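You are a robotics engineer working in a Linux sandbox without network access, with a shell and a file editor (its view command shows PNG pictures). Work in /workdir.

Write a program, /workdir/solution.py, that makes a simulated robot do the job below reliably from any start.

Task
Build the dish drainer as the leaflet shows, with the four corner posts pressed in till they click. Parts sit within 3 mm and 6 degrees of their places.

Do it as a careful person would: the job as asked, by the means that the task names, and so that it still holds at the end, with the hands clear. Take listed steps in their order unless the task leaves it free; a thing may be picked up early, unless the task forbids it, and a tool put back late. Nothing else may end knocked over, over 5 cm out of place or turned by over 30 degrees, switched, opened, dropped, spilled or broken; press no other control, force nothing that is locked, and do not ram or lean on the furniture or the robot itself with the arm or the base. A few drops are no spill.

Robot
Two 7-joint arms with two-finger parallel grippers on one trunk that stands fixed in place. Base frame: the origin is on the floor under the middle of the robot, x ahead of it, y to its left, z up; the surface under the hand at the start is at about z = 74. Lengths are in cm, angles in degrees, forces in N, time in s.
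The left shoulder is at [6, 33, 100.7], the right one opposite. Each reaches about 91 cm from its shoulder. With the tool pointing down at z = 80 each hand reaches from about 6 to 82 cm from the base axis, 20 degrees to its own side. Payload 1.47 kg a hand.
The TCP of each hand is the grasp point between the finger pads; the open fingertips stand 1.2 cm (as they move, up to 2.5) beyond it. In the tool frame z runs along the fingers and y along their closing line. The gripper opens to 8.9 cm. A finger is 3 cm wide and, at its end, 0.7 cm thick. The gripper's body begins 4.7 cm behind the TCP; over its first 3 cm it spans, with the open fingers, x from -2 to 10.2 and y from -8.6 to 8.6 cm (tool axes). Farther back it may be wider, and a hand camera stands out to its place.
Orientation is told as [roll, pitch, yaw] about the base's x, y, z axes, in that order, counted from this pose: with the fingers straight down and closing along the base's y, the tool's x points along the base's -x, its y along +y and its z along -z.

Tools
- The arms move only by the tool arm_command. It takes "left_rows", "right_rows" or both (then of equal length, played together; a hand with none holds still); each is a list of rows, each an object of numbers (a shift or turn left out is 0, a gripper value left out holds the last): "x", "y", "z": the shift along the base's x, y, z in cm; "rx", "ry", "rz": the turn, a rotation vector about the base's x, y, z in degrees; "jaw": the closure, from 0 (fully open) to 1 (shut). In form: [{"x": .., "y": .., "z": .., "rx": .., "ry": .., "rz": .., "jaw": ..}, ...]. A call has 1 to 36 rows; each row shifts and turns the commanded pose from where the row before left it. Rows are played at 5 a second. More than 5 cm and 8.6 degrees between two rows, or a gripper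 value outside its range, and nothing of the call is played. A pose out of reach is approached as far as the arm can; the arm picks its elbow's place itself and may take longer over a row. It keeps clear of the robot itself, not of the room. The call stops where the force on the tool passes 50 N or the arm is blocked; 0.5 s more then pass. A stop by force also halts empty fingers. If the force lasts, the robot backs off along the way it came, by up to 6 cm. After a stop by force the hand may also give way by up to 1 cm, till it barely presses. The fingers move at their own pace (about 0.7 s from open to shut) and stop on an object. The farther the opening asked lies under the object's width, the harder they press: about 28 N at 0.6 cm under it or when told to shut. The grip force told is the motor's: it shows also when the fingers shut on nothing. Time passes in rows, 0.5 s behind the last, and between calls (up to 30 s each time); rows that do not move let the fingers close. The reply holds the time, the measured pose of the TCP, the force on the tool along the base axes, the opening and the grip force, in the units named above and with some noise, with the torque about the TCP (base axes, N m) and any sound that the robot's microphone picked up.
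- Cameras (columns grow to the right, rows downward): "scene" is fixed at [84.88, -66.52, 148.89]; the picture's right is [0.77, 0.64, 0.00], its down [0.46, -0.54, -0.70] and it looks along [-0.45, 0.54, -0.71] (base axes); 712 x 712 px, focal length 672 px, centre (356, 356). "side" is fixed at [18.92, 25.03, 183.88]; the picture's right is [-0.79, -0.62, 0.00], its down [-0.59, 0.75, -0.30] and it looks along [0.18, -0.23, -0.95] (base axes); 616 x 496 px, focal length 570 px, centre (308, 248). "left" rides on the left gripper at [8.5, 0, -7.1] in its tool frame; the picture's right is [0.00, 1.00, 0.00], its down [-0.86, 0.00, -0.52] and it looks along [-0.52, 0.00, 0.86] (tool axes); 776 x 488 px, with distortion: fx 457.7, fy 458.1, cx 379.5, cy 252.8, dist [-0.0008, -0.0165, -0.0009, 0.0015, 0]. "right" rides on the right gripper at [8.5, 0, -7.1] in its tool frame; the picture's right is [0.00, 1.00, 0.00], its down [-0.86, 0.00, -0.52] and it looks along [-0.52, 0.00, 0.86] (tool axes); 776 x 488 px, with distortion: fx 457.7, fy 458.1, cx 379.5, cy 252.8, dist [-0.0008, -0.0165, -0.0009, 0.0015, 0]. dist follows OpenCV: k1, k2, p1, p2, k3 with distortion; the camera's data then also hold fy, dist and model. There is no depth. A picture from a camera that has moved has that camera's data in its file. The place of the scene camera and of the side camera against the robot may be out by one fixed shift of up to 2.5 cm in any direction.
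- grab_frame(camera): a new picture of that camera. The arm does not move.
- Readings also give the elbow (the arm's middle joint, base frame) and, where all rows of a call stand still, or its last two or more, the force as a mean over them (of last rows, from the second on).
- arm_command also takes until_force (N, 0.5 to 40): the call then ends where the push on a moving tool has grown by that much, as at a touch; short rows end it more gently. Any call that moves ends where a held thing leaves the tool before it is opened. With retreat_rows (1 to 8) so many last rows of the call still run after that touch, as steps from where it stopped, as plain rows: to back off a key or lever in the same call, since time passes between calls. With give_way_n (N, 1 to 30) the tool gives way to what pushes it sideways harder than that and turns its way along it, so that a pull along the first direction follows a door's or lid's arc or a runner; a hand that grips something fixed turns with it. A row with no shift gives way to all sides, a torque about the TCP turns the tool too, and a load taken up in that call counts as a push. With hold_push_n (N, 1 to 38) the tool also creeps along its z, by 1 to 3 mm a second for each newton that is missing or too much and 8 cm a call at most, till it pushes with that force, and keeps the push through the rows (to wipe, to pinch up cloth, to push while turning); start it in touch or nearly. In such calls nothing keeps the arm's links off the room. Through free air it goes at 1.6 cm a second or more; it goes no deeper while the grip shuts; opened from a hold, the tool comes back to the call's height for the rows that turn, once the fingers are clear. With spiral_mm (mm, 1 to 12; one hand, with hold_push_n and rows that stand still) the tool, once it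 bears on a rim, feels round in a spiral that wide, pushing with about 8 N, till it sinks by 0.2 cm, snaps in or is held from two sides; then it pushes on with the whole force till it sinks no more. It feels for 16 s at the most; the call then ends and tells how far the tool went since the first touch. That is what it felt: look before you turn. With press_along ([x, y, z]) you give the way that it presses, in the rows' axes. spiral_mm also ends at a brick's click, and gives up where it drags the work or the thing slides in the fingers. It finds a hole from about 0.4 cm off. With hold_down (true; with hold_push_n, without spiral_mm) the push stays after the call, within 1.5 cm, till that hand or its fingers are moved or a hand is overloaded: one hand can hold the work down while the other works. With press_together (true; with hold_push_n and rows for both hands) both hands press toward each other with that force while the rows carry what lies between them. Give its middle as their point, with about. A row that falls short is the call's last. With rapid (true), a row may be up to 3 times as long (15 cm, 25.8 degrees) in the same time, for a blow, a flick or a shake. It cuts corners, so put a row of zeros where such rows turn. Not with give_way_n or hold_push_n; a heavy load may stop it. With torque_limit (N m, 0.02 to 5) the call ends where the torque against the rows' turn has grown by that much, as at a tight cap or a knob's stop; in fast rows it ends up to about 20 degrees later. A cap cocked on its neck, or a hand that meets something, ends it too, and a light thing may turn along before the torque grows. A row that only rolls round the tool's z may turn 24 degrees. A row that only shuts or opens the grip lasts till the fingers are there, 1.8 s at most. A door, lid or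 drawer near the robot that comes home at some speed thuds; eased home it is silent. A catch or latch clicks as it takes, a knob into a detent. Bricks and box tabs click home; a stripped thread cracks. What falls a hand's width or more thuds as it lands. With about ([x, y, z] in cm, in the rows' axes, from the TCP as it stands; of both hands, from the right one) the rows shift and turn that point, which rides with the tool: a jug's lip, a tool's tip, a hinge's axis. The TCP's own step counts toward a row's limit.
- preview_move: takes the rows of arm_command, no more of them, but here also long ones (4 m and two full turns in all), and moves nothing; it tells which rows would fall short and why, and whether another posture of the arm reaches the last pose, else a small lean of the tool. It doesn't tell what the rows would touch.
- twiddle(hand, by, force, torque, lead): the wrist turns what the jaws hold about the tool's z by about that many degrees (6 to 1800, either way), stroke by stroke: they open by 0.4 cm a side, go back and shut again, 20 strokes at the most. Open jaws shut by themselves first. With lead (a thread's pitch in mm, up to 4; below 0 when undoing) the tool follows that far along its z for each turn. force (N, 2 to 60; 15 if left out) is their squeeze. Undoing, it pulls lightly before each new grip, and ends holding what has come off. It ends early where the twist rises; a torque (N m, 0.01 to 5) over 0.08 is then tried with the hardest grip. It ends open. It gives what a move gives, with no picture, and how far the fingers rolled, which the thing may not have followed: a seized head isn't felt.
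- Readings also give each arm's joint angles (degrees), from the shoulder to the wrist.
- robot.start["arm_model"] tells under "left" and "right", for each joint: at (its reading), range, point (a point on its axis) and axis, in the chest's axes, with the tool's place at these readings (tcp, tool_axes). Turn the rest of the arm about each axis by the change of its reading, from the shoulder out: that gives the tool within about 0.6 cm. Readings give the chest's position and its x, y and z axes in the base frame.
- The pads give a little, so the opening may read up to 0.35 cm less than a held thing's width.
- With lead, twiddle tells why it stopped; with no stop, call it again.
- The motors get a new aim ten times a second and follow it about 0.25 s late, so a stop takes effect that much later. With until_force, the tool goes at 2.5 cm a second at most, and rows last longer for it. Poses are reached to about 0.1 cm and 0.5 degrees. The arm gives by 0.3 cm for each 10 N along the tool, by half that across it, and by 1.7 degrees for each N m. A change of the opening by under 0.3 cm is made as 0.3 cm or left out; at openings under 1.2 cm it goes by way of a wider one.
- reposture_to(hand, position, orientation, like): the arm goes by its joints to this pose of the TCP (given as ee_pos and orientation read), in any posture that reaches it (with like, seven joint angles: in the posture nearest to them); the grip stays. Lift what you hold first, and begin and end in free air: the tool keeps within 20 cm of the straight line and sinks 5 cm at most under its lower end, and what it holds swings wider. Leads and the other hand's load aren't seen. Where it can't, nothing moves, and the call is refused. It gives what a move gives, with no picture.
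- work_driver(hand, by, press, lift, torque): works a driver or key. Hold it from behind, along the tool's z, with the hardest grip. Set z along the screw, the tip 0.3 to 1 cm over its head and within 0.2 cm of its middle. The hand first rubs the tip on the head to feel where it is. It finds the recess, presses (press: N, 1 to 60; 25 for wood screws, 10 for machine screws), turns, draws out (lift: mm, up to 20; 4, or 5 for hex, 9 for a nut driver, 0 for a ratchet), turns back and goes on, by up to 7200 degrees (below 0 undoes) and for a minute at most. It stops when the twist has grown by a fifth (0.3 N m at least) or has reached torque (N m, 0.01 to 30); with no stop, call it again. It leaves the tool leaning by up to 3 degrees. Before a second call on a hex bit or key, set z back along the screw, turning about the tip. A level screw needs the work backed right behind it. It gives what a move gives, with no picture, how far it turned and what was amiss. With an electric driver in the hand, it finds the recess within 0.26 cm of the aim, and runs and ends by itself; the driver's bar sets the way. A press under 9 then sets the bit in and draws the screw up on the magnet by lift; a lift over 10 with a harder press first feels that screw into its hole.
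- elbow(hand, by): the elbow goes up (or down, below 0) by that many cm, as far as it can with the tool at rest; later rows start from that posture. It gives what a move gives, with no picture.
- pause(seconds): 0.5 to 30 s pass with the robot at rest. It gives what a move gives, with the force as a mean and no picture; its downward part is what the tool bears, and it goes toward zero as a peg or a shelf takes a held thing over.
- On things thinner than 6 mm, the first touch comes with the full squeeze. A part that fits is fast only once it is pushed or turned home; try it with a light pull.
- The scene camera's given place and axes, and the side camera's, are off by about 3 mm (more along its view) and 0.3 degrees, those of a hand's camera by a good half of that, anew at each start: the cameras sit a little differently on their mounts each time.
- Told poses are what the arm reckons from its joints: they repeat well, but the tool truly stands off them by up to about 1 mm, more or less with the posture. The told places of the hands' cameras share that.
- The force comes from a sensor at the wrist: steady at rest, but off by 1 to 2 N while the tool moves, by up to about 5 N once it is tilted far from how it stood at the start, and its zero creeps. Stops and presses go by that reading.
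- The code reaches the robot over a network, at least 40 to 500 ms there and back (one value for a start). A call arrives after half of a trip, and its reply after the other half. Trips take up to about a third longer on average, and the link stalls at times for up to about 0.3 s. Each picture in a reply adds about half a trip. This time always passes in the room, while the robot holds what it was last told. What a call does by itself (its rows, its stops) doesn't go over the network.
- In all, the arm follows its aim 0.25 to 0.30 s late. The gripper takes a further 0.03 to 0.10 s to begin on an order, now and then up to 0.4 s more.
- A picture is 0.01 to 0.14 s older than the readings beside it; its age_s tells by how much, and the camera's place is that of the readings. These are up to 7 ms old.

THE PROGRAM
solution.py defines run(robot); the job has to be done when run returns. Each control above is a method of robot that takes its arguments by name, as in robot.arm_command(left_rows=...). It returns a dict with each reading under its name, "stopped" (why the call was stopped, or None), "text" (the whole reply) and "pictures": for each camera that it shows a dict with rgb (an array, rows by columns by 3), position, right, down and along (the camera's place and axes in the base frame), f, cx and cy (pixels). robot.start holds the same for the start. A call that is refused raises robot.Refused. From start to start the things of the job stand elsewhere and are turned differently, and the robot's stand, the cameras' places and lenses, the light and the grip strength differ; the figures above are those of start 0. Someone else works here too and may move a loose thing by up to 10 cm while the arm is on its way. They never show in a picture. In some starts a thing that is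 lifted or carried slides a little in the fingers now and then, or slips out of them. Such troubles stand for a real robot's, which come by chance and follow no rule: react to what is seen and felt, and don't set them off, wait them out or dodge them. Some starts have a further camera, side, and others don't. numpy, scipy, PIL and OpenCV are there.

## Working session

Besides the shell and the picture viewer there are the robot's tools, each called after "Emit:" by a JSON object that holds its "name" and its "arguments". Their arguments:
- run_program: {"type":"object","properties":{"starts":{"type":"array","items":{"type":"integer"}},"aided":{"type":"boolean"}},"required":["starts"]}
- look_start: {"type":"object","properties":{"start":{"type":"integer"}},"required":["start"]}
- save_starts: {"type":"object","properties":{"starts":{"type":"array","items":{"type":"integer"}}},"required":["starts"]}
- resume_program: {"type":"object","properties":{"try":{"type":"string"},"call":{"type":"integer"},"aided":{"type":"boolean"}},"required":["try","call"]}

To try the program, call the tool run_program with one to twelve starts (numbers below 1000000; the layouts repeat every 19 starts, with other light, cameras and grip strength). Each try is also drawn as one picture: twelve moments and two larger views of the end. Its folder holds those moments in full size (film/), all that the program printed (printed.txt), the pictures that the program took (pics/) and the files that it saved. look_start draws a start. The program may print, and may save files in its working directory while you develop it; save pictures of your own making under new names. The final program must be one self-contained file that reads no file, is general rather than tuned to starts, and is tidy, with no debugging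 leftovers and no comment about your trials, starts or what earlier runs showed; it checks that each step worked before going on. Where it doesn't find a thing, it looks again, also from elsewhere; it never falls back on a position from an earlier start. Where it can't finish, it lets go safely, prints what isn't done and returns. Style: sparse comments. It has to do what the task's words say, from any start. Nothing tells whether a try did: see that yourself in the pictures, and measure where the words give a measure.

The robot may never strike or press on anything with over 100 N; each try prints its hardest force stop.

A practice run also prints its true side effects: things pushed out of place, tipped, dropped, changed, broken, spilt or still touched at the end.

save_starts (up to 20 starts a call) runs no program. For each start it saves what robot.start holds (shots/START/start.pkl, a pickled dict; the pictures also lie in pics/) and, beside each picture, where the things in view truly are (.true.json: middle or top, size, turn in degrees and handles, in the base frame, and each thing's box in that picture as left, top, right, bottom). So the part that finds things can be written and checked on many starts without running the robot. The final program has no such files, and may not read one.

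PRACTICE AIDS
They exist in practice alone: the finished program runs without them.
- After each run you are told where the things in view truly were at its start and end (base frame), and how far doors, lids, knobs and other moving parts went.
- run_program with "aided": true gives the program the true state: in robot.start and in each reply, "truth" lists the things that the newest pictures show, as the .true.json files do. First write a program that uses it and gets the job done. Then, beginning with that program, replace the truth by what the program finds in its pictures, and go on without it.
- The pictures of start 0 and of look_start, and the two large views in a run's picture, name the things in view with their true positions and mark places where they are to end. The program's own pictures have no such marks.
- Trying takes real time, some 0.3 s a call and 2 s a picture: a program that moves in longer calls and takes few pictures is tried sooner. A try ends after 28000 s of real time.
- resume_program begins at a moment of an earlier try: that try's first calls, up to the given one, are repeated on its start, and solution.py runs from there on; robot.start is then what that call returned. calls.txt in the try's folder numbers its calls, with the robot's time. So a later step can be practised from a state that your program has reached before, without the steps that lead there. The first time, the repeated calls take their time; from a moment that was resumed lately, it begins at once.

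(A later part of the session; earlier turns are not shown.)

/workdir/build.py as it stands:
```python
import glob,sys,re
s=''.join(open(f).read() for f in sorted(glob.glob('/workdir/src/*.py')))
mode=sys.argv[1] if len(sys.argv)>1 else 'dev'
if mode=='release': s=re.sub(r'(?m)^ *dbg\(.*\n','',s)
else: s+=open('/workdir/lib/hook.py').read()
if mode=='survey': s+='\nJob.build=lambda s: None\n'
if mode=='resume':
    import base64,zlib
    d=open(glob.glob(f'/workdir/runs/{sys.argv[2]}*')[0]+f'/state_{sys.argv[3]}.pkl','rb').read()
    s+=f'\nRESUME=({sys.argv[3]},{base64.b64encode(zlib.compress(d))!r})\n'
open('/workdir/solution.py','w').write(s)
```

```bash
cd /workdir && cat src/70_job.py
```

```text
# ---------------------------------------------------------------- moving about and finding things

# What stands ready on each board, and how deep it sits there.
STOCK = dict(
    rack=[('hoop', frame((8, (i - 2.5) * 4.1, 1.2), 90), 2.2) for i in range(6)],
    tray=[('divider', frame((-7, -1, 1.2), 90), 2.)] + [('rail', frame((0, y, 1)), 0) for y in (-7.4, -12.2)]
    + [(kind, frame((x, y, z)), depth) for kind, y, z, depth in (('peg', 5.5, 1.4, 1.2), ('post', 10.8, 1.2, 1.8))
       for x in (-10.5, -3.5, 3.5, 10.5)])


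class Relief:
    """The heights of everything on the table, widened by 2 cm."""

    def __init__(self, bodies):
        self.z = np.full((140, 200), TABLE + 3, np.float32)
        for body in bodies:
            P = put(body.pose(), body.shape.skin)
            np.maximum.at(self.z, self.cells(P), P[:, 2])
        self.z = cv2.dilate(self.z, np.ones((5, 5)))

    def cells(self, P):
        return tuple(np.clip((P[:, :2] + (0, 100)).round().astype(int), 0, (139, 199)).T)

    def lift(self, P):
        return (self.z[self.cells(P)] - P[:, 2]).max() + 1.2


def hand_on(part):
    return part.parent if isinstance(part.parent, Arm) else None


class Bench:
    """What is known of the table, and the moves that need only that."""

    def __init__(self, robot):
        self.robot, self.arms, self.bodies, self.homes, self.boards = robot, [], [], [], []
        self.arms += [Arm(robot, side, self.arms) for side in ('right', 'left')]
        self.centre, self.wall = np.array([55, 0, TABLE]), 50.

    def add(self, kind, local, parent=None):
        self.bodies.append(Body(kind, local, parent))
        return self.bodies[-1]

    def but(self, bodies):
        return [b for b in self.bodies if b not in bodies]

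    def family(self, body):
        root = body.line()[-1]
        return root, [b for b in self.bodies if root in b.line()]

    def other(self, arm):
        return self.arms[1 - self.arms.index(arm)]

    def outline(self, arm):
        """Points on a hand and its load, in the tool frame."""
        return np.vstack([hand_skin(round(arm.width, 1))[0]] + [put(b.local, b.shape.skin) for b in self.bodies if b.parent is arm])

    def relief(self):
        return Relief([b for b in self.bodies if not hand_on(b)])

    def travel(self, arm, goal):
        """Goes up as far as needed, across and down."""
        skin, relief, way = self.outline(arm), self.relief(), [arm.T] + arm.path(goal, 4.4)
        poses, height = way, 0
        for _ in range(3):
            lifts = [(T[2, 3], relief.lift(put(T, skin))) for T in poses]
            height = max([height] + [z + lift for z, lift in lifts if lift > .01])
            poses = [arm.pulled_in(shifted(T, max(0, height - T[2, 3]) * EZ)) for T in way]
        arm.fly(poses[:1] + poses + [poses[-1], goal])

    def make_way(self, arm):
        """Parks the other arm beside the work, half stretched."""
        other = self.other(arm)
        y = self.centre[1] + (47 if other.sign > 0 else -55)
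        spot = frame((other.shoulder[0] + np.sqrt(max(400, 47 ** 2 - (y - other.shoulder[1]) ** 2)), y, 103), 180) @ UPRIGHT
        if norm((other.T - spot)[:3, 3]) > 3:
            self.travel(other, spot)

    def peer(self, arm, point, distance, winding, pitch):
        """Takes a picture of a point from as near to the asked place as the arm can get."""
        d = point - arm.shoulder
        T = frame(yaw=np.degrees(np.arctan2(d[1], d[0])) + 180 + winding, pitch=pitch) @ UPRIGHT
        camera, skin, relief = T @ arm.mount, self.outline(arm), self.relief()
        T = shifted(T, point - put(camera, distance * EZ))
        for _ in range(2):
            P = put(T, skin)
            T = arm.pulled_in(shifted(T, (0, min(0, self.wall - 2 - P[:, 1].max()), max(0, relief.lift(P)))))
        self.travel(arm, T)
        return arm.look()

    def look_round(self, arm, point, distance):
        """Three pictures of a point from different sides."""
        self.make_way(arm)
        stations = ((-100, 5), (0, 15), (100, 5))[::1 if arm.winding(arm.T) < 0 else -1]
        return [self.peer(arm, point, distance, winding, pitch) for winding, pitch in stations]

    def locate(self, root, views, half, spread, tone=0.):
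        """Finds the base, a board or the leaflet near its supposed pose. Tells whether it fits there."""
        group = self.family(root)[1]
        top, yaws = TopView(views, root.local[:3, 3], half, self.but(group)), yaw_of(root.local) + np.arange(-spread, spread + 1, 1.5)
        root.local = propose(top, root.kind, [frame((0, 0, TABLE))], yaws, tone, 1)[0][1]
        fit(views, [root], [level(root, .5, 2)], self.bodies, .5)
        share = fit(views, group, [level(root, .2, 1)] + [Free(v.slack, .04, 0) for v in views], self.bodies, .3)[root][0]
        dbg('fixture', root.kind, root.local, share)
        return share > .45

    def relocate(self, root, arm, point):
        for distance in (38, 46):
            if self.locate(root, self.look_round(arm, point, distance), 26, 45):
                return
        raise Lost(f'the {root.kind} is not to be found')

    def survey(self):
        right, left = self.arms
        first = [arm.view(self.robot.start['pictures'][arm.side]) for arm in self.arms]
        base = self.base = self.add('base', frame(self.centre, -90))
        if not self.locate(base, first, (34, 36), 21):
            base.local = frame(self.centre, -90)
            self.relocate(base, right, self.centre - (8, 0, 0))
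        centre = self.centre = base.local[:3, 3].copy()
        self.wall, right.limit, left.limit = centre[1] + 61, centre[1] + 21, 29 - centre[1]
        leaflet, missing = self.add('leaflet', frame(centre + (16, 0, 0))), []
        for arm, kind, loose in zip(self.arms, ('tray', 'rack'), (['holder'], ['runner'] * 2)):
            views = self.look_round(arm, centre, 30)
            share = fit(views, [base], [Free(arm.lens, .25, .3), level(base, .3, .5)] + [Free(v.slack, .04, 0) for v in views], self.bodies, .5)
            dbg('lens', arm.lens.local, base.local, share[base])
            first += views
            middle = centre + (-2, arm.sign * 34, 0)
            views = self.look_round(arm, middle, 38)
            board = self.add(kind, frame(middle))
            self.boards.append(board)
            for part, local, depth in STOCK[kind]:
                self.homes.append(Slot(part, local, board, depth))
                self.add(part, local, board)
            if not self.locate(board, views, 26, 24):
                board.local = frame(middle)
                self.relocate(board, arm, middle)
            for part in loose:
                rated, T = search(part, views, middle, 32, self.bodies)
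                dbg('loose', part, T, rated)
                if rated > .55:
                    self.add(part, T)
                else:
                    missing.append((Body(part, frame(middle - (10, arm.sign * 14, 0))), arm))
        leaflet.local = frame(centre + (20, 0, 0))
        if not self.locate(leaflet, first, (14, 34), 12, 1):
            leaflet.local = frame(centre + (16, 0, 0))
        for part, arm in missing:
            self.find(part, arm)

    def find(self, part, arm):
        """Looks for a part that is not where it was believed to be: nearby, then all over the table."""
        last, self.bodies = part.pose(), self.but([part])
        near, best = np.r_[part.middle()[:2], TABLE + 1], (0., None)
        wide = sorted((self.centre + (-5, y, 1) for y in (-42, -15, 15, 42)), key=lambda p: norm(p - near))
        for point, distance, half in [(near, 32, 22)] + [(p, 38, 28) for p in wide]:
            if -arm.sign * (point[1] - self.centre[1]) > 5:
                arm = self.other(arm)
            arm.jaw(OPEN)
            views = self.look_round(arm, point, distance)
            found = [settle_on(part.kind, last, views, self.bodies, .7)] if point is near else []
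            best = max(best, *found, search(part.kind, views, point, half, self.bodies), key=lambda f: f[0])
            dbg('found', part.kind, *best)
            if best[0] > .55:
                break
        if best[0] < .4:
            raise Lost(f'a {part.kind} is not to be found')
        part.parent, part.local = None, best[1]
        self.bodies.append(part)


# ---------------------------------------------------------------- the job

class Job(Bench):
    def __init__(self, robot):
        super().__init__(robot)
        self.slots, self.placed, self.clicked, self.failed, self.plan = {}, {}, set(), [], None

    def planner(self, part=None):
        room = [(frame((50, 0, TABLE - 10)), (100, 200, 10), False, None), (frame((50, self.wall + 10, 100)), (100, 10, 100), False, None)]
        arm = part and hand_on(part)
        return Planner(self.arms, room + [s for b in self.bodies for s in b.solids()], self.failed, arm and (arm, arm.T, arm.width))

    def spots(self, part):
        """Free places on the boards where a part can be set down."""
        spots = [home for home in self.homes if home.kind == part.kind and home.depth]
        if part.kind in BARS + ('holder',):
            places = [(-6, y, 0) for y in (-10, -5, 0, 5, 10)] + [(x, y, 90) for x in (-11, -7, -3) for y in (-3, 3)]
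            spots += [Slot(part.kind, frame((x, y, 1), yaw), board) for board in self.boards for x, y, yaw in places]
        free = []
        for spot in spots:
            solids = [s for b in self.but([part]) for s in b.solids() if b is not spot.parent or not spot.depth and s[0][2, 3] > TABLE + 1]
            if Solids(solids).least(put(spot.pose(), spot.shape.skin), 1).min() > .9:
                free.append(spot)
        return free

    def meetings(self, part):
        """Places in the air where a part can change hands."""
        relief = self.relief()
        poses = [shifted(T, (min(self.centre[0], 48), self.centre[1] / 2, 0)) for T in bearings(part.kind)]
        return [Slot(part.kind, shifted(T, (relief.lift(put(T, part.shape.skin)) + 5) * EZ), None) for T in poses]

    def choose(self, slots):
        parts = [b for b in self.but(self.placed.values()) if b.kind == slots[0].kind]
        parts = [p for p in parts if hand_on(p)] or parts
        planner = self.planner(parts[0])
        plans = [[planner.plan(p, s) for s in slots] for p in parts]
        costs = np.array([[min(p.cost, 99) for p in row] for row in plans])
        pairs = sorted(zip(*linear_sum_assignment(costs)), key=lambda k: costs[k])
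        if costs[pairs[0]] < 99:
            return plans[pairs[0][0]][pairs[0][1]]
        for moves, (i, j) in itertools.product((2, 3), pairs):
            plan = planner.route(parts[i], slots[j], self.spots(parts[i]) + self.meetings(parts[i]), moves)
            if plan.arm:
                return plan
        raise Lost(f'no {slots[0].kind} can be gripped and brought to its place')

    def examine(self, plan):
        """Hovers over the part and makes sure of its pose. Tells whether the plan still holds."""
        arm, part, giver = plan.arm, plan.part, hand_on(plan.part)
        before = part.pose()
        goal = before @ plan.take
        if giver:
            self.travel(arm, shifted(goal, 14 * way_out(goal, True)))
            views = [arm.look()]
            arm.shift(-9 * way_out(goal, True))
        elif part.parent is None:
            views = [self.peer(arm, part.middle(), 22, arm.winding(goal) - np.copysign(70, arm.winding(goal)), 0)]
            self.travel(arm, shifted(goal, 7 * EZ))
        else:
            views = []
            self.travel(arm, shifted(goal, 5 * EZ))
        views.append(arm.look())
        if len(views) > 1:
            T = settle_on(part.kind, before, views, self.but([part]), .7 if giver else .5)[1]
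            part.local = inv(giver.T) @ T if giver else T
        else:
            root, group = self.family(part)
            own = dict(rail=level(part, .3, 1), divider=Free(part, (.1, .1, 0), (3, 0, 1))).get(part.kind, Free(part, (.02, .02, 0), .4))
            shares = fit(views, group, [level(root, .15, .2), own], self.bodies, .7 if part.kind == 'divider' else .3)
            if max(shares[root][0], shares[part][0]) < .4:
                self.relocate(root, arm, root.local[:3, 3].copy())
                return False
        share = fit(views[-1:], [part], [], self.bodies)[part]
        dbg('pre', part.kind, share, 'moved', inv(before) @ part.pose(), 'local', part.local)
        if share[0] < .4:
            raise Trouble(f'the {part.kind} is no longer where it was')
        steady = norm(put(part.pose(), part.shape.skin) - put(before, part.shape.skin)).max() < .6
        if giver and not steady:
            arm.shift(9 * way_out(goal, True))
        return steady

    def pick(self, plan):
        arm, part, giver, grasp = plan.arm, plan.part, hand_on(plan.part), grasps(plan.part.kind)[plan.grasp]
        goal = part.pose() @ plan.take
        way, start = way_out(goal, giver), 2.5 if part.kind in BARS or grasp.rough else 4
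        shallow = grasp.shallow and not giver
        if arm.follow(arm.path(shifted(goal, start * way), 3)) or arm.shift((.5 * shallow - start) * way, 1., until_force=6):
            dbg('BUMP', arm.T, goal)
            raise Trouble('the fingers met something')
        if shallow:
            growth = finger_reach(grasp.width) - finger_reach(plan.opening)
            arm.shift(-(.9 + growth) * way, .12, until_force=3)
            arm.shift((.07 + growth) * way)
        arm.jaw(0)
        dbg(' grip', arm.width, arm.force, inv(goal) @ arm.T)
        if not -.25 < arm.width - grasp.width < (.6 if grasp.rough else .2):
            raise Trouble('the grip missed')
        part.attach(arm)
        if not grasp.rough:
            part.local = twist(untwist(part.local @ plan.take) * (1, 0, 1, 0, 1, 0)) @ inv(plan.take)
        if giver:
            giver.jaw(min(giver.width + 1.2, OPEN))
            giver.shift(14 * way_out(giver.T, True))
            self.make_way(arm)
        elif arm.shift(3 * EZ, 1.):
            raise Trouble('the lift was stopped')

    def aim(self, plan, grasped):
        """Looks at the held part and at its place, and corrects both. Returns how the part is now
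        taken to be grasped, which changes only where it has plainly slid."""
        arm, part = plan.arm, plan.part
        if arm.width < grasps(part.kind)[plan.grasp].width - .2:
            raise Trouble(f'the {part.kind} has slipped out')
        view, (root, group) = arm.look(), self.family(plan.slot)
        pivot = frame(put(plan.take, 1.4 * EZ), heading(plan.take))
        part.local = grasped
        grip, base = Free(part, (.05, .03, 0), (.5, 0, .3), pivot), level(root, .1, .1)
        shares = fit([view], group + [part], [grip, base], self.bodies, .3)
        if shares[root][0] < .4:
            share = fit([view], group, [level(root, .5, 2)], self.bodies, 1.1)[root][0]
            dbg(' aim again', share, root.local)
            if share < .4:
                hover = inv(root.local) @ arm.T
                self.relocate(root, arm, root.local[:3, 3].copy())
                self.travel(arm, root.local @ hover)
                return grasped
        found = [(shares[part][0] + .13, part.local)]
        for sink, pitch in itertools.product((0, .6, 1.2), (0, -7, 7, -15, 15)):
            part.local = grasped @ pivot @ frame((0, 0, -sink), pitch=pitch) @ inv(pivot)
            wide = Free(part, (.4, .05, .4), (1, 5, .5), pivot)
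            found.append((fit([view], [part], [wide], self.bodies, .5 if sink or pitch else .3)[part][0], part.local))
            if max(found[0][0] - .13, found[1][0]) > .62:
                break
        best = max(found, key=lambda f: f[0])
        part.local = best[1]
        dbg(' aim part' if best is found[0] else ' SLID', shares[part], 'base', shares[root], base.x[:2], 'wide', max(f[0] for f in found[1:]), len(found), inv(grasped @ pivot) @ part.local @ pivot)
        return grasped if best is found[0] else part.local

    def corner_first(self, arm, tool):
        """Dips one corner of the holder into the frame and draws it into the frame's corner."""
        corner = np.array([2.5, -4.25, 0])
        inward = -np.sign(corner)
        for offset, height, tilt, step in ((.25, 1.6, 1, 1.), (.25, .8, 1, .2), (-.14, .8, 1, .1), (-.14, .5, 1, .1), (-.04, .4, 0, .1)):
            goal = tool(frame(offset * inward + height * EZ) @ turned(np.eye(4), frame(pitch=5 * tilt, roll=4 * tilt), corner))
            stopped = arm.follow(arm.path(goal, step), until_force=4) if height == .8 and offset > 0 else arm.follow(arm.path(goal, step))
            dbg('  corner', (arm.T - goal)[:3, 3], arm.force, bool(stopped))

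    def lower(self, plan):
        """Lets the held part down into its slot, looking again and feeling for the way where it catches."""
        arm, part, slot = plan.arm, plan.part, plan.slot
        turn, grasped = plan.leave @ inv(plan.take), part.local

        def tool(offset):
            return slot.pose() @ offset @ turn @ inv(part.local)

        self.travel(arm, tool(frame((slot.depth + 4) * EZ)))
        grasped = self.aim(plan, grasped)
        for attempt in range(4):
            for _ in range(2):
                if arm.follow(arm.path(tool(frame((slot.depth + .5) * EZ)), 2)):
                    raise Trouble('the way down was stopped')
                grasped = self.aim(plan, grasped)
                goal = tool(frame((slot.depth + .5) * EZ))
                if np.abs(untwist(goal @ inv(arm.T))[3:]).max() < np.radians(.6) and norm((goal - arm.T)[:3, 3]) < .3:
                    break
            miss = (slot.pose() - part.pose() @ inv(turn))[:3, 3] * (1, 1, 0)
            if part.kind == 'holder' and slot.depth:
                self.corner_first(arm, tool)
            elif np.abs(miss).max() > .05:
                arm.shift(miss)
            seat = tool(np.eye(4))[2, 3]
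            stopped = arm.shift((seat - 1 - arm.T[2, 3]) * EZ, .25, until_force=6)
            dbg(' down', attempt, 'miss', miss[:2], 'short', arm.T[2, 3] - seat, arm.force, bool(stopped))
            if arm.T[2, 3] - seat > .3 and slot.depth and part.kind != 'holder':
                before = arm.T
                stopped = arm.feel_in(2 if part.kind == 'divider' else 3)
                dbg(' spiral', arm.T[2, 3] - seat, (arm.T - before)[:3, 3], arm.force, str(stopped)[30:70])
            if arm.T[2, 3] - seat < .3 or not slot.depth:
                return
            arm.shift((seat + slot.depth + .5 - arm.T[2, 3]) * EZ, 1.)
        raise Trouble(f'the {part.kind} would not go in')

    def place(self, plan):
        arm, part, slot = plan.arm, plan.part, plan.slot
        if slot.parent is None:
            return self.travel(arm, slot.pose() @ plan.leave)
        arm.heard = ''
        self.lower(plan)
        if part.kind == 'post' and slot.parent is self.base:
            for force in (18, 35):
                if 'snap' not in arm.heard:
                    arm.shift(-1.5 * EZ, .15, until_force=force)
                    dbg(' press', force, arm.force, arm.heard)
            if 'snap' in arm.heard:
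                self.clicked.add(slot)
        arm.jaw(release_width(grasps(part.kind)[plan.grasp]))
        part.parent, part.local = slot.parent, slot.local
        if part.kind == 'hoop':
            arm.jaw(.85)
        arm.shift(6 * way_out(arm.T), 1.5)
        if not slot.depth:
            part.attach(None)

    def measure(self, slot, views):
        """Fits the part in a slot, within the play that it has there. Tells how well it shows."""
        part, found = self.placed[slot], []
        for lean in (0, -4, 4) if part.kind == 'hoop' else (0,):
            part.local = slot.local @ turned(np.eye(4), frame(pitch=lean), .8 * EZ)
            play = Free(part, (.03, .03, 0), (.2, 2, .3), frame(.8 * EZ)) if part.kind == 'hoop' else Free(part, (.04, .04, 0), .3)
            found.append((*fit(views, [part], [play], self.bodies, .3)[part], part.local))
        share, count, part.local = max(found, key=lambda f: f[0])
        dbg(' check', part.kind, share, count, inv(slot.local) @ part.local)
        if part.kind not in ('hoop', 'holder'):
            part.local = slot.local
        return share, count

    def straighten(self, slot):
        """Brings a leaning hoop upright between nearly shut fingers."""
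        hoop = self.placed[slot]
        planner = Planner(self.arms, [s for s in self.planner().solids if s[3] is None or s[3].kind != 'hoop'], [])
        plan = planner.plan(Body('hoop', slot.pose()), slot)
        arm = plan.arm
        if not arm:
            return
        self.make_way(arm)
        arm.jaw(1.4)
        self.travel(arm, shifted(slot.pose() @ plan.take, 5 * EZ))
        for attempt in range(3):
            view = arm.look()
            fit([view], self.family(slot)[1], [level(self.base, .1, .1)], self.bodies, .3)
            if self.measure(slot, [view])[0] < .4 or apart(hoop, slot)[1] < 2 or attempt == 2:
                return
            arm.jaw(1.4)
            goal = shifted(slot.pose() @ plan.take, -.2 * EZ)
            lean = .7 * (put(hoop.pose(), 8 * EZ) - put(slot.pose(), 8 * EZ))
            if not (arm.shift((goal - arm.T)[:3, 3] + lean + 2 * EZ) or arm.shift(-2 * EZ, .4, until_force=3)):
                arm.shift((goal - arm.T)[:3, 3], .2)
                arm.jaw(.85)
            dbg(' straighten', inv(goal) @ arm.T, arm.width)
            arm.shift(5 * EZ, 1.)

    def check(self, plan):
        arm, part, slot = plan.arm, plan.part, plan.slot
        view = arm.look()
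        self.placed[slot] = part
        fit([view], self.family(slot)[1], [level(self.base, .1, .15)], self.bodies, .5 if part.kind == 'holder' else .3)
        if self.measure(slot, [view])[0] < .42:
            del self.placed[slot]
            raise Trouble(f'the {part.kind} does not show in its place')
        if part.kind == 'hoop' and apart(part, slot)[1] > 2:
            self.straighten(slot)

    def set_down(self, plan):
        """Puts the held part on the nearest free spot, to be gripped anew."""
        arm, part = plan.arm, plan.part
        planner, width = self.planner(), release_width(grasps(part.kind)[plan.grasp])
        for spot in sorted(self.spots(part), key=lambda s: norm(s.middle() - part.middle())):
            if leave := planner.best(arm, spot, plan.grasp, (width,)):
                return self.place(plan._replace(slot=spot, leave=leave[1]))
        raise Lost(f'the {part.kind} cannot be set down')

    def recover(self, plan):
        arm, part, holder = plan.arm, plan.part, hand_on(plan.part)
        if holder is not arm:
            arm.jaw(plan.opening)
            arm.shift((12 if holder else 4) * way_out(arm.T, holder))
        if holder and holder.width > .15:
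            return self.set_down(plan) if holder is arm else None
        if holder:
            part.attach(None)
            holder.shift(4 * way_out(holder.T))
        self.find(part, arm)
        for slot in self.slots[part.kind]:
            if slot not in self.placed and np.less(apart(part, slot), (.3, 6)).all():
                self.placed[slot], part.parent, part.local = part, slot.parent, slot.local

    def step(self, kind, depth, places):
        slots = self.slots.setdefault(kind, [Slot(kind, frame(p), parent, depth) for parent, p in places])
        trouble = None
        while trouble or (todo := [s for s in slots if s not in self.placed]):
            try:
                if trouble:
                    self.recover(self.plan)
                    trouble = None
                    continue
                plan = self.plan = self.choose(todo)
                dbg('==', kind, plan.arm.side, plan.cost, plan.take, plan.slot.local, 'direct' if plan.slot in slots else 'VIA')
                if not hand_on(plan.part):
                    self.make_way(plan.arm)
                plan.arm.jaw(plan.opening)
                if self.examine(plan):
                    self.pick(plan)
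                    self.place(plan)
                    if plan.slot in slots:
                        self.check(plan)
            except Trouble as error:
                dbg('TROUBLE', str(error), self.plan.arm.T, self.plan.arm.width)
                trouble = error
                self.failed.append((self.plan.part, self.plan.arm, self.plan.grasp))
                if sum(f[0] is self.plan.part for f in self.failed) > 7:
                    raise Lost(f'{trouble}')
        return [self.placed[s] for s in slots]

    def audit(self):
        """Looks the drainer over. Tells whether every part is in its place."""
        arm = self.plan.arm
        arm.jaw(OPEN)
        views = self.look_round(arm, self.base.middle() + 4 * EZ, 27)
        fit(views, self.family(self.base)[1], [level(self.base, .2, .3)] + [Free(v.slack, .04, 0) for v in views], self.bodies, .5)
        seen = {slot: self.measure(slot, views) for slot in self.placed}
        leaning = [slot for slot, part in self.placed.items() if part.kind == 'hoop' and apart(part, slot)[1] > 3]
        for slot in leaning:
            self.straighten(slot)
        return not leaning

    def build(self):
        base = self.base
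        self.step('runner', 1.4, [(base, (RUNNER_X, s * RUNNER_Y, FLOOR)) for s in (-1, 1)])
        self.step('hoop', 1.6, [(base, (RUNNER_X + x, 0, FLOOR)) for x in HOOP_HOLES])
        holder, = self.step('holder', 1.2, [(base, (FRAME_X, 0, FLOOR))])
        self.step('divider', 8.2, [(holder, (0, 0, .3))])
        self.step('post', 1.75, [(base, (i * SOCKET_X, j * SOCKET_Y, FLOOR)) for i, j in SIGNS])
        rails = self.step('rail', 1.5, [(base, (0, s * SOCKET_Y, FLOOR + SHOULDER)) for s in (-1, 1)])
        self.step('peg', 1.2, [(rail, (x, 0, .2)) for rail in rails for x in PEG_HOLES])
        for _ in range(3):
            if self.audit():
                break


def run(robot):
    job = Job(robot)
    job.survey()
    job.build()
```

```bash
cd /workdir && cat lib/dev.py lg.sh t2.py t9.py t4.py lib/mont.py; ls; ls runs
```

```text
import glob,pickle,sys,numpy as np,cv2
sys.path.insert(0,'/workdir/lib')
from mont import mont
exec(compile(''.join(open(f).read() for f in sorted(glob.glob('/workdir/src/*.py'))+['/workdir/lib/hook.py']),'src','exec'))
np.set_printoptions(precision=3,suppress=True,linewidth=170)
def draw(view,bodies,scene=None,zoom=1,box=None,gamma=.8):
    im=view.image.astype(np.float32); l,w=im[...,0],im[...,1]
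    im=np.dstack([l-.7*w,l,l+.3*w]).clip(0,255); im=(255*(im/255)**gamma).astype(np.uint8)
    x0,y0,x1,y1=box or (0,0,*view.size)
    im=cv2.resize(im[y0:y1,x0:x1],None,fx=zoom,fy=zoom,interpolation=cv2.INTER_CUBIC)
    bl=view.blockers(scene or bodies)
    for b in bodies:
        e=Edges(view,b,bl)
        if len(e.index)<1: continue
        e.search(.05); s=e.support()
        for uv,q in zip(view.project(e.world()[0])[0],s):
            p=((uv-(x0,y0)+.5)*zoom-.5)
            c=(0,255,0) if q>.35 else (0,0,255)
            if zoom>=2: cv2.circle(im,tuple(int(round(a*16)) for a in p),14,c,-1,cv2.LINE_AA,4)
            else: cv2.circle(im,tuple(int(round(a*16)) for a in p),10,c,-1,cv2.LINE_AA,4)
    return im
def desc(T): return np.r_[T[:3,3],Rotation.from_matrix(T[:3,:3]).as_euler('xyz',degrees=True)]

class End(Exception): pass
class Replay:
    Refused=type('Refused',(Exception,),{})
    def __init__(s,run,stop=10**9):
        s.dir=glob.glob(f'/workdir/runs/{run}*')[0]; s.rec=[]; s.stop=stop
        f=open(s.dir+'/rec.pkl','rb')
        try:
            while 1: s.rec.append(pickle.load(f))
        except EOFError: pass
        files=sorted(f for f in glob.glob(s.dir+'/pics/*.png') if not f.split('/')[-1].startswith('000'))
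        s.file=dict(zip([i for i,r in enumerate(s.rec) if r[0]=='grab_frame'],files))
        NCALL[0]=0; s.start=s.get(0)
    def get(s,i):
        r=dict(s.rec[i][2]); r['pictures']={c:dict(p,rgb=cv2.imread(s.file.get(i,f'{s.dir}/pics/000_{c}.png'))[...,::-1]) for c,p in r['pictures'].items()}
        return r
    def __getattr__(s,name):
        def call(**k):
            i=NCALL[0]+1
            if name=='elbow' and not (i<len(s.rec) and s.rec[i][0]=='elbow'): return s.get(max(j for j in range(i) if s.rec[j][0]!='grab_frame'))
            while name!='elbow' and i<len(s.rec) and s.rec[i][0]=='elbow': i+=1
            # skip or hold arm commands so that small changes in the settling do not break the replay
            if name!='arm_command' or 'until_force' in k or 'jaw' in list(k.values())[0][0]:
                while name!='elbow' and i<len(s.rec) and (s.rec[i][0]=='elbow' or s.rec[i][0]=='arm_command' and s.plain(i)): i+=1
            elif i<len(s.rec) and not (s.rec[i][0]=='arm_command' and s.plain(i)):
                j=i-1
                while s.rec[j][0]!='arm_command': j-=1
                return s.get(j)
            if i>=len(s.rec) or i>s.stop or s.rec[i][0]!=name: raise End(i)
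            if i>NCALL[0]+1 and name=='grab_frame':
                for a in s.job.arms: a.read(s.rec[i-1][2])
            NCALL[0]=i; return s.get(i)
        return call
    def plain(s,i):
        k=s.rec[i][1]; return 'until_force' not in k and 'jaw' not in list(k.values())[0][0]
FITS=[]
_fit=fit
def fit(views,bodies,free,scene,reach=.4):
    r=_fit(views,bodies,free,scene,reach)
    if NCALL[0] in SHOW: FITS.append((NCALL[0],[draw(v,bodies,scene,**SHOW[NCALL[0]]) for v in views]))
    return r
SHOW={}
def replay(run,stop=10**9,what='build'):
    r=Replay(run,stop); j=r.job=Job(r)
    try:
        j.survey()
        if what=='build': j.build()
    except (End,Lost): pass
    return j
def resume(run,call,stop=10**9):
    """replays from a saved state"""
    r=Replay(run,stop); NCALL[0]=call
    j=r.job=load_job(open(f'{r.dir}/state_{call}.pkl','rb').read(),r)
    try: j.build()
    except (End,Lost): pass
    return j
#!/bin/bash
# lg.sh RUN_startN [grep -v pattern] [from] [to]: compact log
f=$(ls -d /workdir/runs/$1*|head -1)/log.txt
grep -v -e cand -e "${2:-aim part}" $f | grep -v '^ ' | awk -v a=${3:-0} -v b=${4:-99999} '$1+0>=a && $1+0<=b' | cut -c1-260 | sed 's/-0\.00\b/0/g; s/\b0\.00\b/0/g; s/-0\.0\b/0/g; s/\b0\.0\b/0/g; s/\b0\././g; s/ True ()//' | awk '/==|TROUBLE/{printf "\n%s",$1} {$1=""; printf "%s;", $0}'; echo
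# offline planner test on layouts
import sys,time; sys.path.insert(0,'lib')
from dev import *
import dev
dev.dbg=lambda *a:None
STATE=open('runs/010_start5/state_34.pkl','rb').read()
L=pickle.load(open('v/layouts.pkl','rb'))
def make(i):
    j=load_job(STATE,None); j.bodies=[]; j.homes=[]; j.boards=[]; j.placed={}; j.slots={}; j.failed=[]
    for k,T in L[i]:
        b=j.add(k,T)
        if k=='base': j.base=b
        if k in STOCK:
            j.boards.append(b)
            for part,local,depth in STOCK[k]: j.homes.append(Slot(part,local,b,depth)); j.add(part,local,b)
    c=j.centre=j.base.local[:3,3].copy()
    j.wall,j.arms[0].limit,j.arms[1].limit=c[1]+61,c[1]+21,29-c[1]
    j.add('leaflet',frame(c+(18,0,0)))
    return j
def lean(T): return round(angle(T[:3,2],-EZ))
def do(j,todo):
    out=''
    for n in range(5):
        p=j.choose(todo); a=p.arm
        out+='%s%d>%d'%(a.side[0].upper(),lean(p.part.pose()@p.take),lean(p.slot.pose()@p.leave))
        if p.slot.parent is None:
            a.T=p.slot.pose()@p.leave; a.width=grasps(p.part.kind)[p.grasp].width; p.part.parent=a; p.part.local=inv(p.take); out+='~'
        else:
            p.part.parent,p.part.local=p.slot.parent,p.slot.local
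            if p.slot in todo: j.placed[p.slot]=p.part; return out
            out+='_'
    return out+'LOOP'
def sim(j,drop=None):
    res=[]
    def step(kind,depth,places):
        slots=[Slot(kind,frame(p),parent,depth) for parent,p in places]
        while todo:=[s for s in slots if s not in j.placed]:
            if drop: drop(j,kind,todo)
            res.append(kind[:2]+':'+do(j,todo))
        return [j.placed[s] for s in slots]
    j.step=step; j.audit=lambda:True
    try: j.build()
    except Lost as e: res.append('LOST '+str(e))
    return res
if __name__=='__main__':
  for i in map(int,sys.argv[1:]):
    t=time.time(); r=sim(make(i)); print(i,'%.0fs'%(time.time()-t),' '.join(x for x in r if not x.endswith('0>0') or len(x)>7),flush=True)
from t2 import *
import collections
rng=np.random.default_rng(int(sys.argv[1]))
stat=collections.defaultdict(list)
for i in rng.permutation(19)[:int(sys.argv[2])]:
    j=make(i)
    def drop(j,kind,todo):
        part=[b for b in j.but(j.placed.values()) if b.kind==kind][0]
        if rng.random()<.4 and kind in('hoop','post','peg'): return
        old=part.parent,part.local
        sol=Solids([s for b in j.but([part]) for s in b.solids()])
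        for n in range(999):
            lie=LYING[kind][rng.integers(len(LYING[kind]))]
            y=rng.uniform(-5,40) if kind in('runner','hoop') else rng.uniform(-45,12)
            T=frame(j.centre*(1,1,0)+(rng.uniform(-18,15),y,0),rng.uniform(0,360))@resting(kind,*lie,TABLE)
            T=flattened(part.shape,T,sol)
            if sunk(part.shape,T,sol,.03)==0: break
        part.parent,part.local=None,T
        saved=[(a.T,a.width) for a in j.arms]; t=time.time()
        placed=dict(j.placed); others=[b for b in j.but(j.placed.values()) if b.kind==kind and b is not part]
        j.placed.update({id(b):b for b in others})
        try: r=do(j,todo[:1])
        except Lost: r='LOST'
        stat[kind].append('%s[%d %s z%.0f %.0f,%.0f]%.0fs'%(r,i,''.join(str(a//90) for a in lie),part.shape.lowest(T)-74,*(part.middle()-j.centre)[:2],time.time()-t) if r=='LOST' or time.time()-t>8 else r)
        j.placed=placed; part.parent,part.local=old
    sim(j,drop)
for k,v in stat.items(): print(k,len(v),sum('LOST' in x for x in v),' '.join(v))
import sys; sys.path.insert(0,'lib')
from dev import *
import dev,io,contextlib
run=sys.argv[1]
r=Replay(run)
states=sorted(int(f.split('_')[-1][:-4]) for f in glob.glob(r.dir+'/state_*.pkl'))
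def lean(view,hoop,bodies):
    best=[]
    nominal=hoop.local; piv=frame(.8*EZ)
    for a in np.arange(-7,7.1,.5):
        hoop.local=nominal@piv@frame(pitch=a)@inv(piv)
        s,n=fit([view],[hoop],[],bodies)[hoop]; best.append((s,a,n))
    hoop.local=nominal
    return max(best)
for c in states:
    j=load_job(open(f'{r.dir}/state_{c}.pkl','rb').read(),r)
    hoops=sorted([p for s,p in j.placed.items() if p.kind=='hoop'],key=lambda p:p.local[0,3])
    if not hoops or r.rec[c][0]!='grab_frame': continue
    side=r.rec[c][1]['camera']; arm=[a for a in j.arms if a.side==side][0]
    v=arm.view(r.get(c)['pictures'][side])
    last=list(j.placed)[-1]
    out=['    .     ']*6
    for h in hoops:
        s,a,n=lean(v,h,j.bodies)
        out[int(round((h.local[0,3]+3.2)/2.5+2.5))]='%4.1f(%.2f)'%(a,s) if n>25 else '    -     '
    print(c,'%-7s'%last.kind,*out)
import sys,cv2,numpy as np
def mont(out,ims,cols=2,scale=1.0):
    ims=[cv2.imread(i) if isinstance(i,str) else i for i in ims]
    h=max(i.shape[0] for i in ims);w=max(i.shape[1] for i in ims)
    ims=[cv2.copyMakeBorder(i,0,h-i.shape[0],0,w-i.shape[1],cv2.BORDER_CONSTANT) for i in ims]
    while len(ims)%cols: ims.append(np.zeros_like(ims[0]))
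    m=np.vstack([np.hstack(ims[k:k+cols]) for k in range(0,len(ims),cols)])
    if scale!=1: m=cv2.resize(m,None,fx=scale,fy=scale,interpolation=cv2.INTER_AREA if scale<1 else cv2.INTER_CUBIC)
    cv2.imwrite(out,m)
if __name__=='__main__':
    mont(sys.argv[1],sys.argv[4:],int(sys.argv[2]),float(sys.argv[3]))
build.py
lg.sh
lib
pics
runs
shots
solution.py
src
src_v1
start0
t1.py
t2.py
t3.py
t4.py
t5.py
t6.py
t7.py
t8.py
t9.py
v
002_start0
003_start16
004_start0
005_start0
006_start0
007_start0
008_start0
009_start0
010_start1
010_start2
010_start4
010_start5
010_start7
010_start8
```

```bash
cd /workdir && cp -r src src_v2 && python build.py dev && python -c "import solution"
```

```text
(no output)
```

Emit:
{"name": "run_program", "arguments": {"starts": [3,6,7,9,16,8]}}

```text
start 3: the program ran to its end; ended at 444 s after 212 calls; force stops 0; side effects: none; picture: runs/011_start3/film.png
truly, at the start (base frame, cm): drainer base middle [57.1, -1.1, 75.2], turned -90.0 degrees; hoop runner middle [46.2, 24.3, 75.8], turned -102.0 degrees; hoop runner middle [37.4, 29.8, 75.0], turned 97.0 degrees; plate hoop middle [62.2, 39.2, 79.4], turned -86.0 degrees; plate hoop middle [62.4, 35.1, 79.4], turned -86.0 degrees; plate hoop middle [62.7, 31.0, 79.4], turned -86.0 degrees; plate hoop middle [63.0, 26.9, 79.4], turned -86.0 degrees; plate hoop middle [63.2, 22.8, 79.4], turned -86.0 degrees; plate hoop middle [63.5, 18.7, 79.4], turned -86.0 degrees; side rail middle [54.3, -46.4, 75.7], turned -1.0 degrees; side rail middle [54.4, -41.6, 75.7], turned -1.0 degrees; cup peg middle [44.2, -28.5, 78.6], turned -91.0 degrees; cup peg middle [51.2, -28.7, 78.6], turned -91.0 degrees; cup peg middle [58.2, -28.8, 78.6], turned -91.0 degrees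; cup peg middle [65.2, -28.9, 78.6], turned -91.0 degrees; cutlery holder middle [60.6, -35.4, 79.2], turned -91.0 degrees
truly, at the end (base frame, cm): drainer base middle [57.1, -1.1, 75.2], turned -89.0 degrees; hoop runner middle [53.1, 2.0, 75.5], turned -89.0 degrees; hoop runner middle [61.1, 2.1, 75.5], turned 90.0 degrees; plate hoop middle [62.2, 39.2, 79.4], turned -86.0 degrees; plate hoop middle [57.1, -2.0, 78.9], turned -90.0 degrees; plate hoop middle [57.1, 0.9, 78.9], turned -90.0 degrees; plate hoop middle [57.0, 3.4, 78.9], turned -90.0 degrees; plate hoop middle [57.0, 5.9, 78.9], turned -90.0 degrees; plate hoop middle [57.0, 8.3, 78.9], turned -90.0 degrees; side rail middle [54.3, -46.4, 75.7], turned -1.0 degrees; side rail middle [54.4, -41.6, 75.7], turned -1.0 degrees; cup peg middle [44.2, -28.5, 78.6], turned -91.0 degrees; cup peg middle [51.2, -28.7, 78.6], turned -91.0 degrees; cup peg middle [58.2, -28.8, 78.6], turned -91.0 degrees; cup peg middle [65.2, -28.9, 78.6], turned -91.0 degrees; cutlery holder middle [60.6, -35.4, 79.2], turned -91.0 degrees
                      ~~~~~~~~~~~^^^^^^
  File "solution.py", line 1582, in choose
    return _choose(s, *a, **k)
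  File "solution.py", line 1244, in choose
    raise Lost(f'no {slots[0].kind} can be gripped and brought to its place')
<run_path>.Lost: no hoop can be gripped and brought to its place

start 6: the program ran to its end; ended at 910 s after 539 calls; force stops 0; side effects: none; picture: runs/011_start6/film.png
truly, at the start (base frame, cm): drainer base middle [48.5, -2.3, 75.2], turned -92.0 degrees; hoop runner middle [44.3, 44.2, 75.2], turned 8.0 degrees; hoop runner middle [65.2, 38.7, 74.8], turned -91.0 degrees; plate hoop middle [54.8, 37.5, 79.4], turned -95.0 degrees; plate hoop middle [54.4, 33.4, 79.4], turned -95.0 degrees; plate hoop middle [54.1, 29.3, 79.4], turned -95.0 degrees; plate hoop middle [53.8, 25.2, 79.4], turned -95.0 degrees; plate hoop middle [53.4, 21.1, 79.4], turned -95.0 degrees; plate hoop middle [53.1, 17.0, 79.4], turned -95.0 degrees; side rail middle [48.5, -47.4, 75.7], turned 0.0 degrees; side rail middle [48.5, -42.6, 75.7], turned 0.0 degrees; cup peg middle [38.0, -29.7, 78.6], turned -90.0 degrees; cup peg middle [45.0, -29.7, 78.6], turned -90.0 degrees; cup peg middle [52.0, -29.7, 78.6], turned -90.0 degrees; cup peg middle [59.0, -29.7, 78.6], turned -90.0 degrees; cutlery holder middle [66.0, -32.0, 78.8], turned 156.0 degrees
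truly, at the end (base frame, cm): drainer base middle [48.5, -3.7, 75.2], turned -97.0 degrees; hoop runner middle [52.8, -0.9, 75.5], turned -97.0 degrees; hoop runner middle [44.9, 0.0, 75.5], turned 83.0 degrees; plate hoop middle [48.2, -6.4, 78.9], turned -97.0 degrees; plate hoop middle [48.4, -4.5, 78.9], turned -97.0 degrees; plate hoop middle [48.7, -1.7, 78.9], turned -97.0 degrees; plate hoop middle [49.1, 1.1, 78.9], turned -97.0 degrees; plate hoop middle [49.2, 3.0, 78.9], turned -97.0 degrees; plate hoop middle [49.5, 5.8, 78.9], turned -96.0 degrees; side rail middle [56.7, -4.5, 82.0], turned 84.0 degrees; side rail middle [40.3, -2.7, 82.0], turned 83.0 degrees; cup peg middle [40.9, 1.7, 84.7], turned 53.0 degrees; cup peg middle [39.8, -7.2, 84.7], turned 54.0 degrees; cup peg middle [57.2, 0.0, 84.7], turned 53.0 degrees; cup peg middle [56.2, -9.0, 84.7], turned 53.0 degrees; cutlery holder middle [47.4, -12.9, 78.9], turned 83.0 degrees

start 7: the program ran to its end; ended at 410 s after 226 calls; force stops 0; side effects: none; picture: runs/011_start7/film.png
truly, at the start (base frame, cm): drainer base middle [56.7, 7.9, 75.2], turned -89.0 degrees; hoop runner middle [71.4, 42.0, 74.8], turned -90.0 degrees; hoop runner middle [44.7, 38.3, 75.8], turned 112.0 degrees; plate hoop middle [63.3, 48.4, 79.4], turned -103.0 degrees; plate hoop middle [62.4, 44.4, 79.4], turned -103.0 degrees; plate hoop middle [61.5, 40.4, 79.4], turned -103.0 degrees; plate hoop middle [60.6, 36.4, 79.4], turned -103.0 degrees; plate hoop middle [59.7, 32.4, 79.4], turned -103.0 degrees; plate hoop middle [58.8, 28.4, 79.4], turned -103.0 degrees; side rail middle [54.7, -36.8, 75.7], turned -2.0 degrees; side rail middle [54.9, -32.0, 75.7], turned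 -2.0 degrees; cup peg middle [44.7, -18.8, 78.6], turned -92.0 degrees; cup peg middle [51.7, -19.0, 78.6], turned -92.0 degrees; cup peg middle [58.7, -19.2, 78.6], turned -92.0 degrees; cup peg middle [65.7, -19.4, 78.6], turned -92.0 degrees; cutlery holder middle [57.4, -44.4, 78.2], turned 178.0 degrees
truly, at the end (base frame, cm): drainer base middle [56.7, 7.9, 75.2], turned -89.0 degrees; hoop runner middle [60.7, 11.1, 75.5], turned -89.0 degrees; hoop runner middle [52.7, 10.9, 75.5], turned 91.0 degrees; plate hoop middle [56.7, 7.3, 78.9], turned -89.0 degrees; plate hoop middle [56.7, 9.8, 78.9], turned -89.0 degrees; plate hoop middle [56.7, 12.3, 78.9], turned -88.0 degrees; plate hoop middle [60.6, 36.3, 79.4], turned -103.0 degrees; plate hoop middle [56.6, 14.8, 78.9], turned -89.0 degrees; plate hoop middle [56.6, 17.3, 78.9], turned -88.0 degrees; side rail middle [54.7, -36.8, 75.7], turned -2.0 degrees; side rail middle [54.9, -32.0, 75.7], turned -2.0 degrees; cup peg middle [44.7, -18.8, 78.6], turned -92.0 degrees; cup peg middle [51.7, -19.0, 78.6], turned -92.0 degrees; cup peg middle [58.7, -19.2, 78.6], turned -92.0 degrees; cup peg middle [65.7, -19.4, 78.6], turned -92.0 degrees; cutlery holder middle [57.4, -44.4, 78.2], turned 178.0 degrees
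                      ~~~~~~~~~~~^^^^^^
  File "solution.py", line 1582, in choose
    return _choose(s, *a, **k)
  File "solution.py", line 1244, in choose
    raise Lost(f'no {slots[0].kind} can be gripped and brought to its place')
<run_path>.Lost: no hoop can be gripped and brought to its place

start 9: the program ran to its end; ended at 410 s after 150 calls; force stops 0; side effects: drainer runner1 is still touched; picture: runs/011_start9/film.png
truly, at the start (base frame, cm): drainer base middle [65.3, -4.6, 75.2], turned -90.0 degrees; hoop runner middle [82.9, 29.7, 74.8], turned 88.0 degrees; hoop runner middle [51.6, 25.2, 75.8], turned -63.0 degrees; plate hoop middle [72.2, 35.9, 79.4], turned -89.0 degrees; plate hoop middle [72.3, 31.8, 79.4], turned -89.0 degrees; plate hoop middle [72.3, 27.7, 79.4], turned -89.0 degrees; plate hoop middle [72.4, 23.6, 79.4], turned -89.0 degrees; plate hoop middle [72.4, 19.5, 79.4], turned -89.0 degrees; plate hoop middle [72.5, 15.4, 79.4], turned -89.0 degrees; side rail middle [63.1, -48.6, 75.7], turned 2.0 degrees; side rail middle [63.0, -43.8, 75.7], turned 2.0 degrees; cup peg middle [52.0, -31.3, 78.6], turned -88.0 degrees; cup peg middle [59.0, -31.1, 78.6], turned -88.0 degrees; cup peg middle [66.0, -30.8, 78.6], turned -88.0 degrees; cup peg middle [73.0, -30.6, 78.6], turned -88.0 degrees; cutlery holder middle [76.1, -37.9, 79.2], turned -83.0 degrees
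truly, at the end (base frame, cm): drainer base middle [65.3, -4.6, 75.2], turned -90.0 degrees; hoop runner middle [81.0, 29.3, 77.2], turned -179.0 degrees; hoop runner middle [69.3, 0.7, 76.8], turned -90.0 degrees; plate hoop middle [72.2, 35.9, 79.4], turned -89.0 degrees; plate hoop middle [72.3, 31.8, 79.4], turned -89.0 degrees; plate hoop middle [72.3, 27.6, 79.4], turned -89.0 degrees; plate hoop middle [72.3, 23.6, 79.4], turned -90.0 degrees; plate hoop middle [72.4, 19.5, 79.4], turned -89.0 degrees; plate hoop middle [72.5, 15.4, 79.4], turned -89.0 degrees; side rail middle [63.1, -48.6, 75.7], turned 2.0 degrees; side rail middle [63.0, -43.8, 75.7], turned 2.0 degrees; cup peg middle [52.0, -31.3, 78.6], turned -88.0 degrees; cup peg middle [59.0, -31.1, 78.6], turned -88.0 degrees; cup peg middle [66.0, -30.8, 78.6], turned -88.0 degrees; cup peg middle [73.0, -30.6, 78.6], turned -88.0 degrees; cutlery holder middle [76.1, -37.9, 79.2], turned -83.0 degrees
~~~~~~~~~^^^^^^^^^^^
  File "solution.py", line 1467, in recover
    return self.set_down(plan) if holder is arm else None
           ~~~~~~~~~~~~~^^^^^^
  File "solution.py", line 1459, in set_down
    raise Lost(f'the {part.kind} cannot be set down')
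<run_path>.Lost: the runner cannot be set down

start 16: the program ran to its end; ended at 78 s after 25 calls; force stops 0; side effects: none; picture: runs/011_start16/film.png
truly, at the start (base frame, cm): drainer base middle [44.8, -9.2, 75.2], turned -89.0 degrees; hoop runner middle [48.8, 37.6, 75.0], turned 1.0 degrees; hoop runner middle [24.5, 28.2, 75.0], turned 84.0 degrees; plate hoop middle [49.6, 31.8, 79.4], turned -95.0 degrees; plate hoop middle [49.3, 27.7, 79.4], turned -95.0 degrees; plate hoop middle [49.0, 23.6, 79.4], turned -95.0 degrees; plate hoop middle [48.6, 19.5, 79.4], turned -95.0 degrees; plate hoop middle [48.3, 15.4, 79.4], turned -95.0 degrees; plate hoop middle [48.0, 11.3, 79.4], turned -95.0 degrees; side rail middle [43.5, -52.4, 75.7], turned 0.0 degrees; side rail middle [43.5, -47.6, 75.7], turned 0.0 degrees; cup peg middle [33.0, -34.7, 78.6], turned -90.0 degrees; cup peg middle [40.0, -34.7, 78.6], turned -90.0 degrees; cup peg middle [47.0, -34.7, 78.6], turned -90.0 degrees; cup peg middle [54.0, -34.7, 78.6], turned -90.0 degrees; cutlery holder middle [41.2, -58.1, 78.2], turned 102.0 degrees
truly, at the end (base frame, cm): drainer base middle [44.8, -9.2, 75.2], turned -89.0 degrees; hoop runner middle [48.8, 37.6, 75.0], turned 1.0 degrees; hoop runner middle [24.5, 28.2, 75.0], turned 84.0 degrees; plate hoop middle [49.6, 31.8, 79.4], turned -95.0 degrees; plate hoop middle [49.3, 27.7, 79.4], turned -95.0 degrees; plate hoop middle [49.0, 23.6, 79.4], turned -95.0 degrees; plate hoop middle [48.6, 19.5, 79.4], turned -95.0 degrees; plate hoop middle [48.3, 15.4, 79.4], turned -95.0 degrees; plate hoop middle [48.0, 11.3, 79.4], turned -95.0 degrees; side rail middle [43.5, -52.4, 75.7], turned 0.0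 degrees; side rail middle [43.5, -47.6, 75.7], turned 0.0 degrees; cup peg middle [33.0, -34.7, 78.6], turned -90.0 degrees; cup peg middle [40.0, -34.7, 78.6], turned -90.0 degrees; cup peg middle [47.0, -34.7, 78.6], turned -90.0 degrees; cup peg middle [54.0, -34.7, 78.6], turned -90.0 degrees; cutlery holder middle [41.2, -58.1, 78.2], turned 102.0 degrees
ses[:1] + poses + [poses[-1], goal])
    ~~~~~~~^^^^^^^^^^^^^^^^^^^^^^^^^^^^^^^^^^^^^^^
  File "solution.py", line 862, in fly
    raise Trouble(stopped)
<run_path>.Trouble: stopped in row 18 (left hand): the arm was blocked (forearm on something outside); the commanded pose is now the measured one

start 8: the program ran to its end; ended at 1613 s after 781 calls; force stops 0; side effects: none; picture: runs/011_start8/film.png
truly, at the start (base frame, cm): drainer base middle [65.5, 4.8, 75.2], turned -91.0 degrees; hoop runner middle [58.7, 38.5, 75.8], turned -87.0 degrees; hoop runner middle [48.3, 38.4, 75.8], turned -63.0 degrees; plate hoop middle [69.7, 49.2, 79.4], turned -87.0 degrees; plate hoop middle [69.9, 45.1, 79.4], turned -87.0 degrees; plate hoop middle [70.1, 41.0, 79.4], turned -87.0 degrees; plate hoop middle [70.2, 36.9, 79.4], turned -87.0 degrees; plate hoop middle [70.4, 32.8, 79.4], turned -87.0 degrees; plate hoop middle [70.6, 28.8, 79.4], turned -87.0 degrees; side rail middle [64.3, -38.4, 75.7], turned 5.0 degrees; side rail middle [63.9, -33.6, 75.7], turned 5.0 degrees; cup peg middle [52.3, -21.8, 78.6], turned -85.0 degrees; cup peg middle [59.2, -21.1, 78.6], turned -85.0 degrees; cup peg middle [66.2, -20.5, 78.6], turned -85.0 degrees; cup peg middle [73.2, -19.8, 78.6], turned -85.0 degrees; cutlery holder middle [74.8, -26.8, 79.2], turned 103.0 degrees
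truly, at the end (base frame, cm): drainer base middle [64.0, 4.3, 75.2], turned -97.0 degrees; hoop runner middle [68.4, 7.0, 75.5], turned 83.0 degrees; hoop runner middle [60.5, 7.9, 75.5], turned -97.0 degrees; plate hoop middle [63.7, 1.2, 78.9], turned -96.0 degrees; plate hoop middle [64.0, 3.8, 78.9], turned -97.0 degrees; plate hoop middle [64.3, 5.9, 78.9], turned -97.0 degrees; plate hoop middle [64.6, 8.7, 78.9], turned -97.0 degrees; plate hoop middle [64.9, 11.5, 78.9], turned -97.0 degrees; plate hoop middle [65.1, 13.4, 78.9], turned -97.0 degrees; side rail middle [72.2, 3.4, 82.0], turned 83.0 degrees; side rail middle [57.4, 5.5, 79.6], turned 90.0 degrees; cup peg middle [55.1, 2.4, 75.3], turned 172.0 degrees; cup peg middle [56.3, -2.2, 75.4], turned -36.0 degrees; cup peg middle [57.1, 3.2, 75.4], turned 170.0 degrees; cup peg middle [12.2, -16.0, 5.2], turned 170.0 degrees; cutlery holder middle [62.9, -5.0, 78.9], turned 83.0 degrees
                       ~~~~~~~~~~~^^^^^^
  File "solution.py", line 1582, in choose
    return _choose(s, *a, **k)
  File "solution.py", line 1244, in choose
    raise Lost(f'no {slots[0].kind} can be gripped and brought to its place')
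<run_path>.Lost: no peg can be gripped and brought to its place
```

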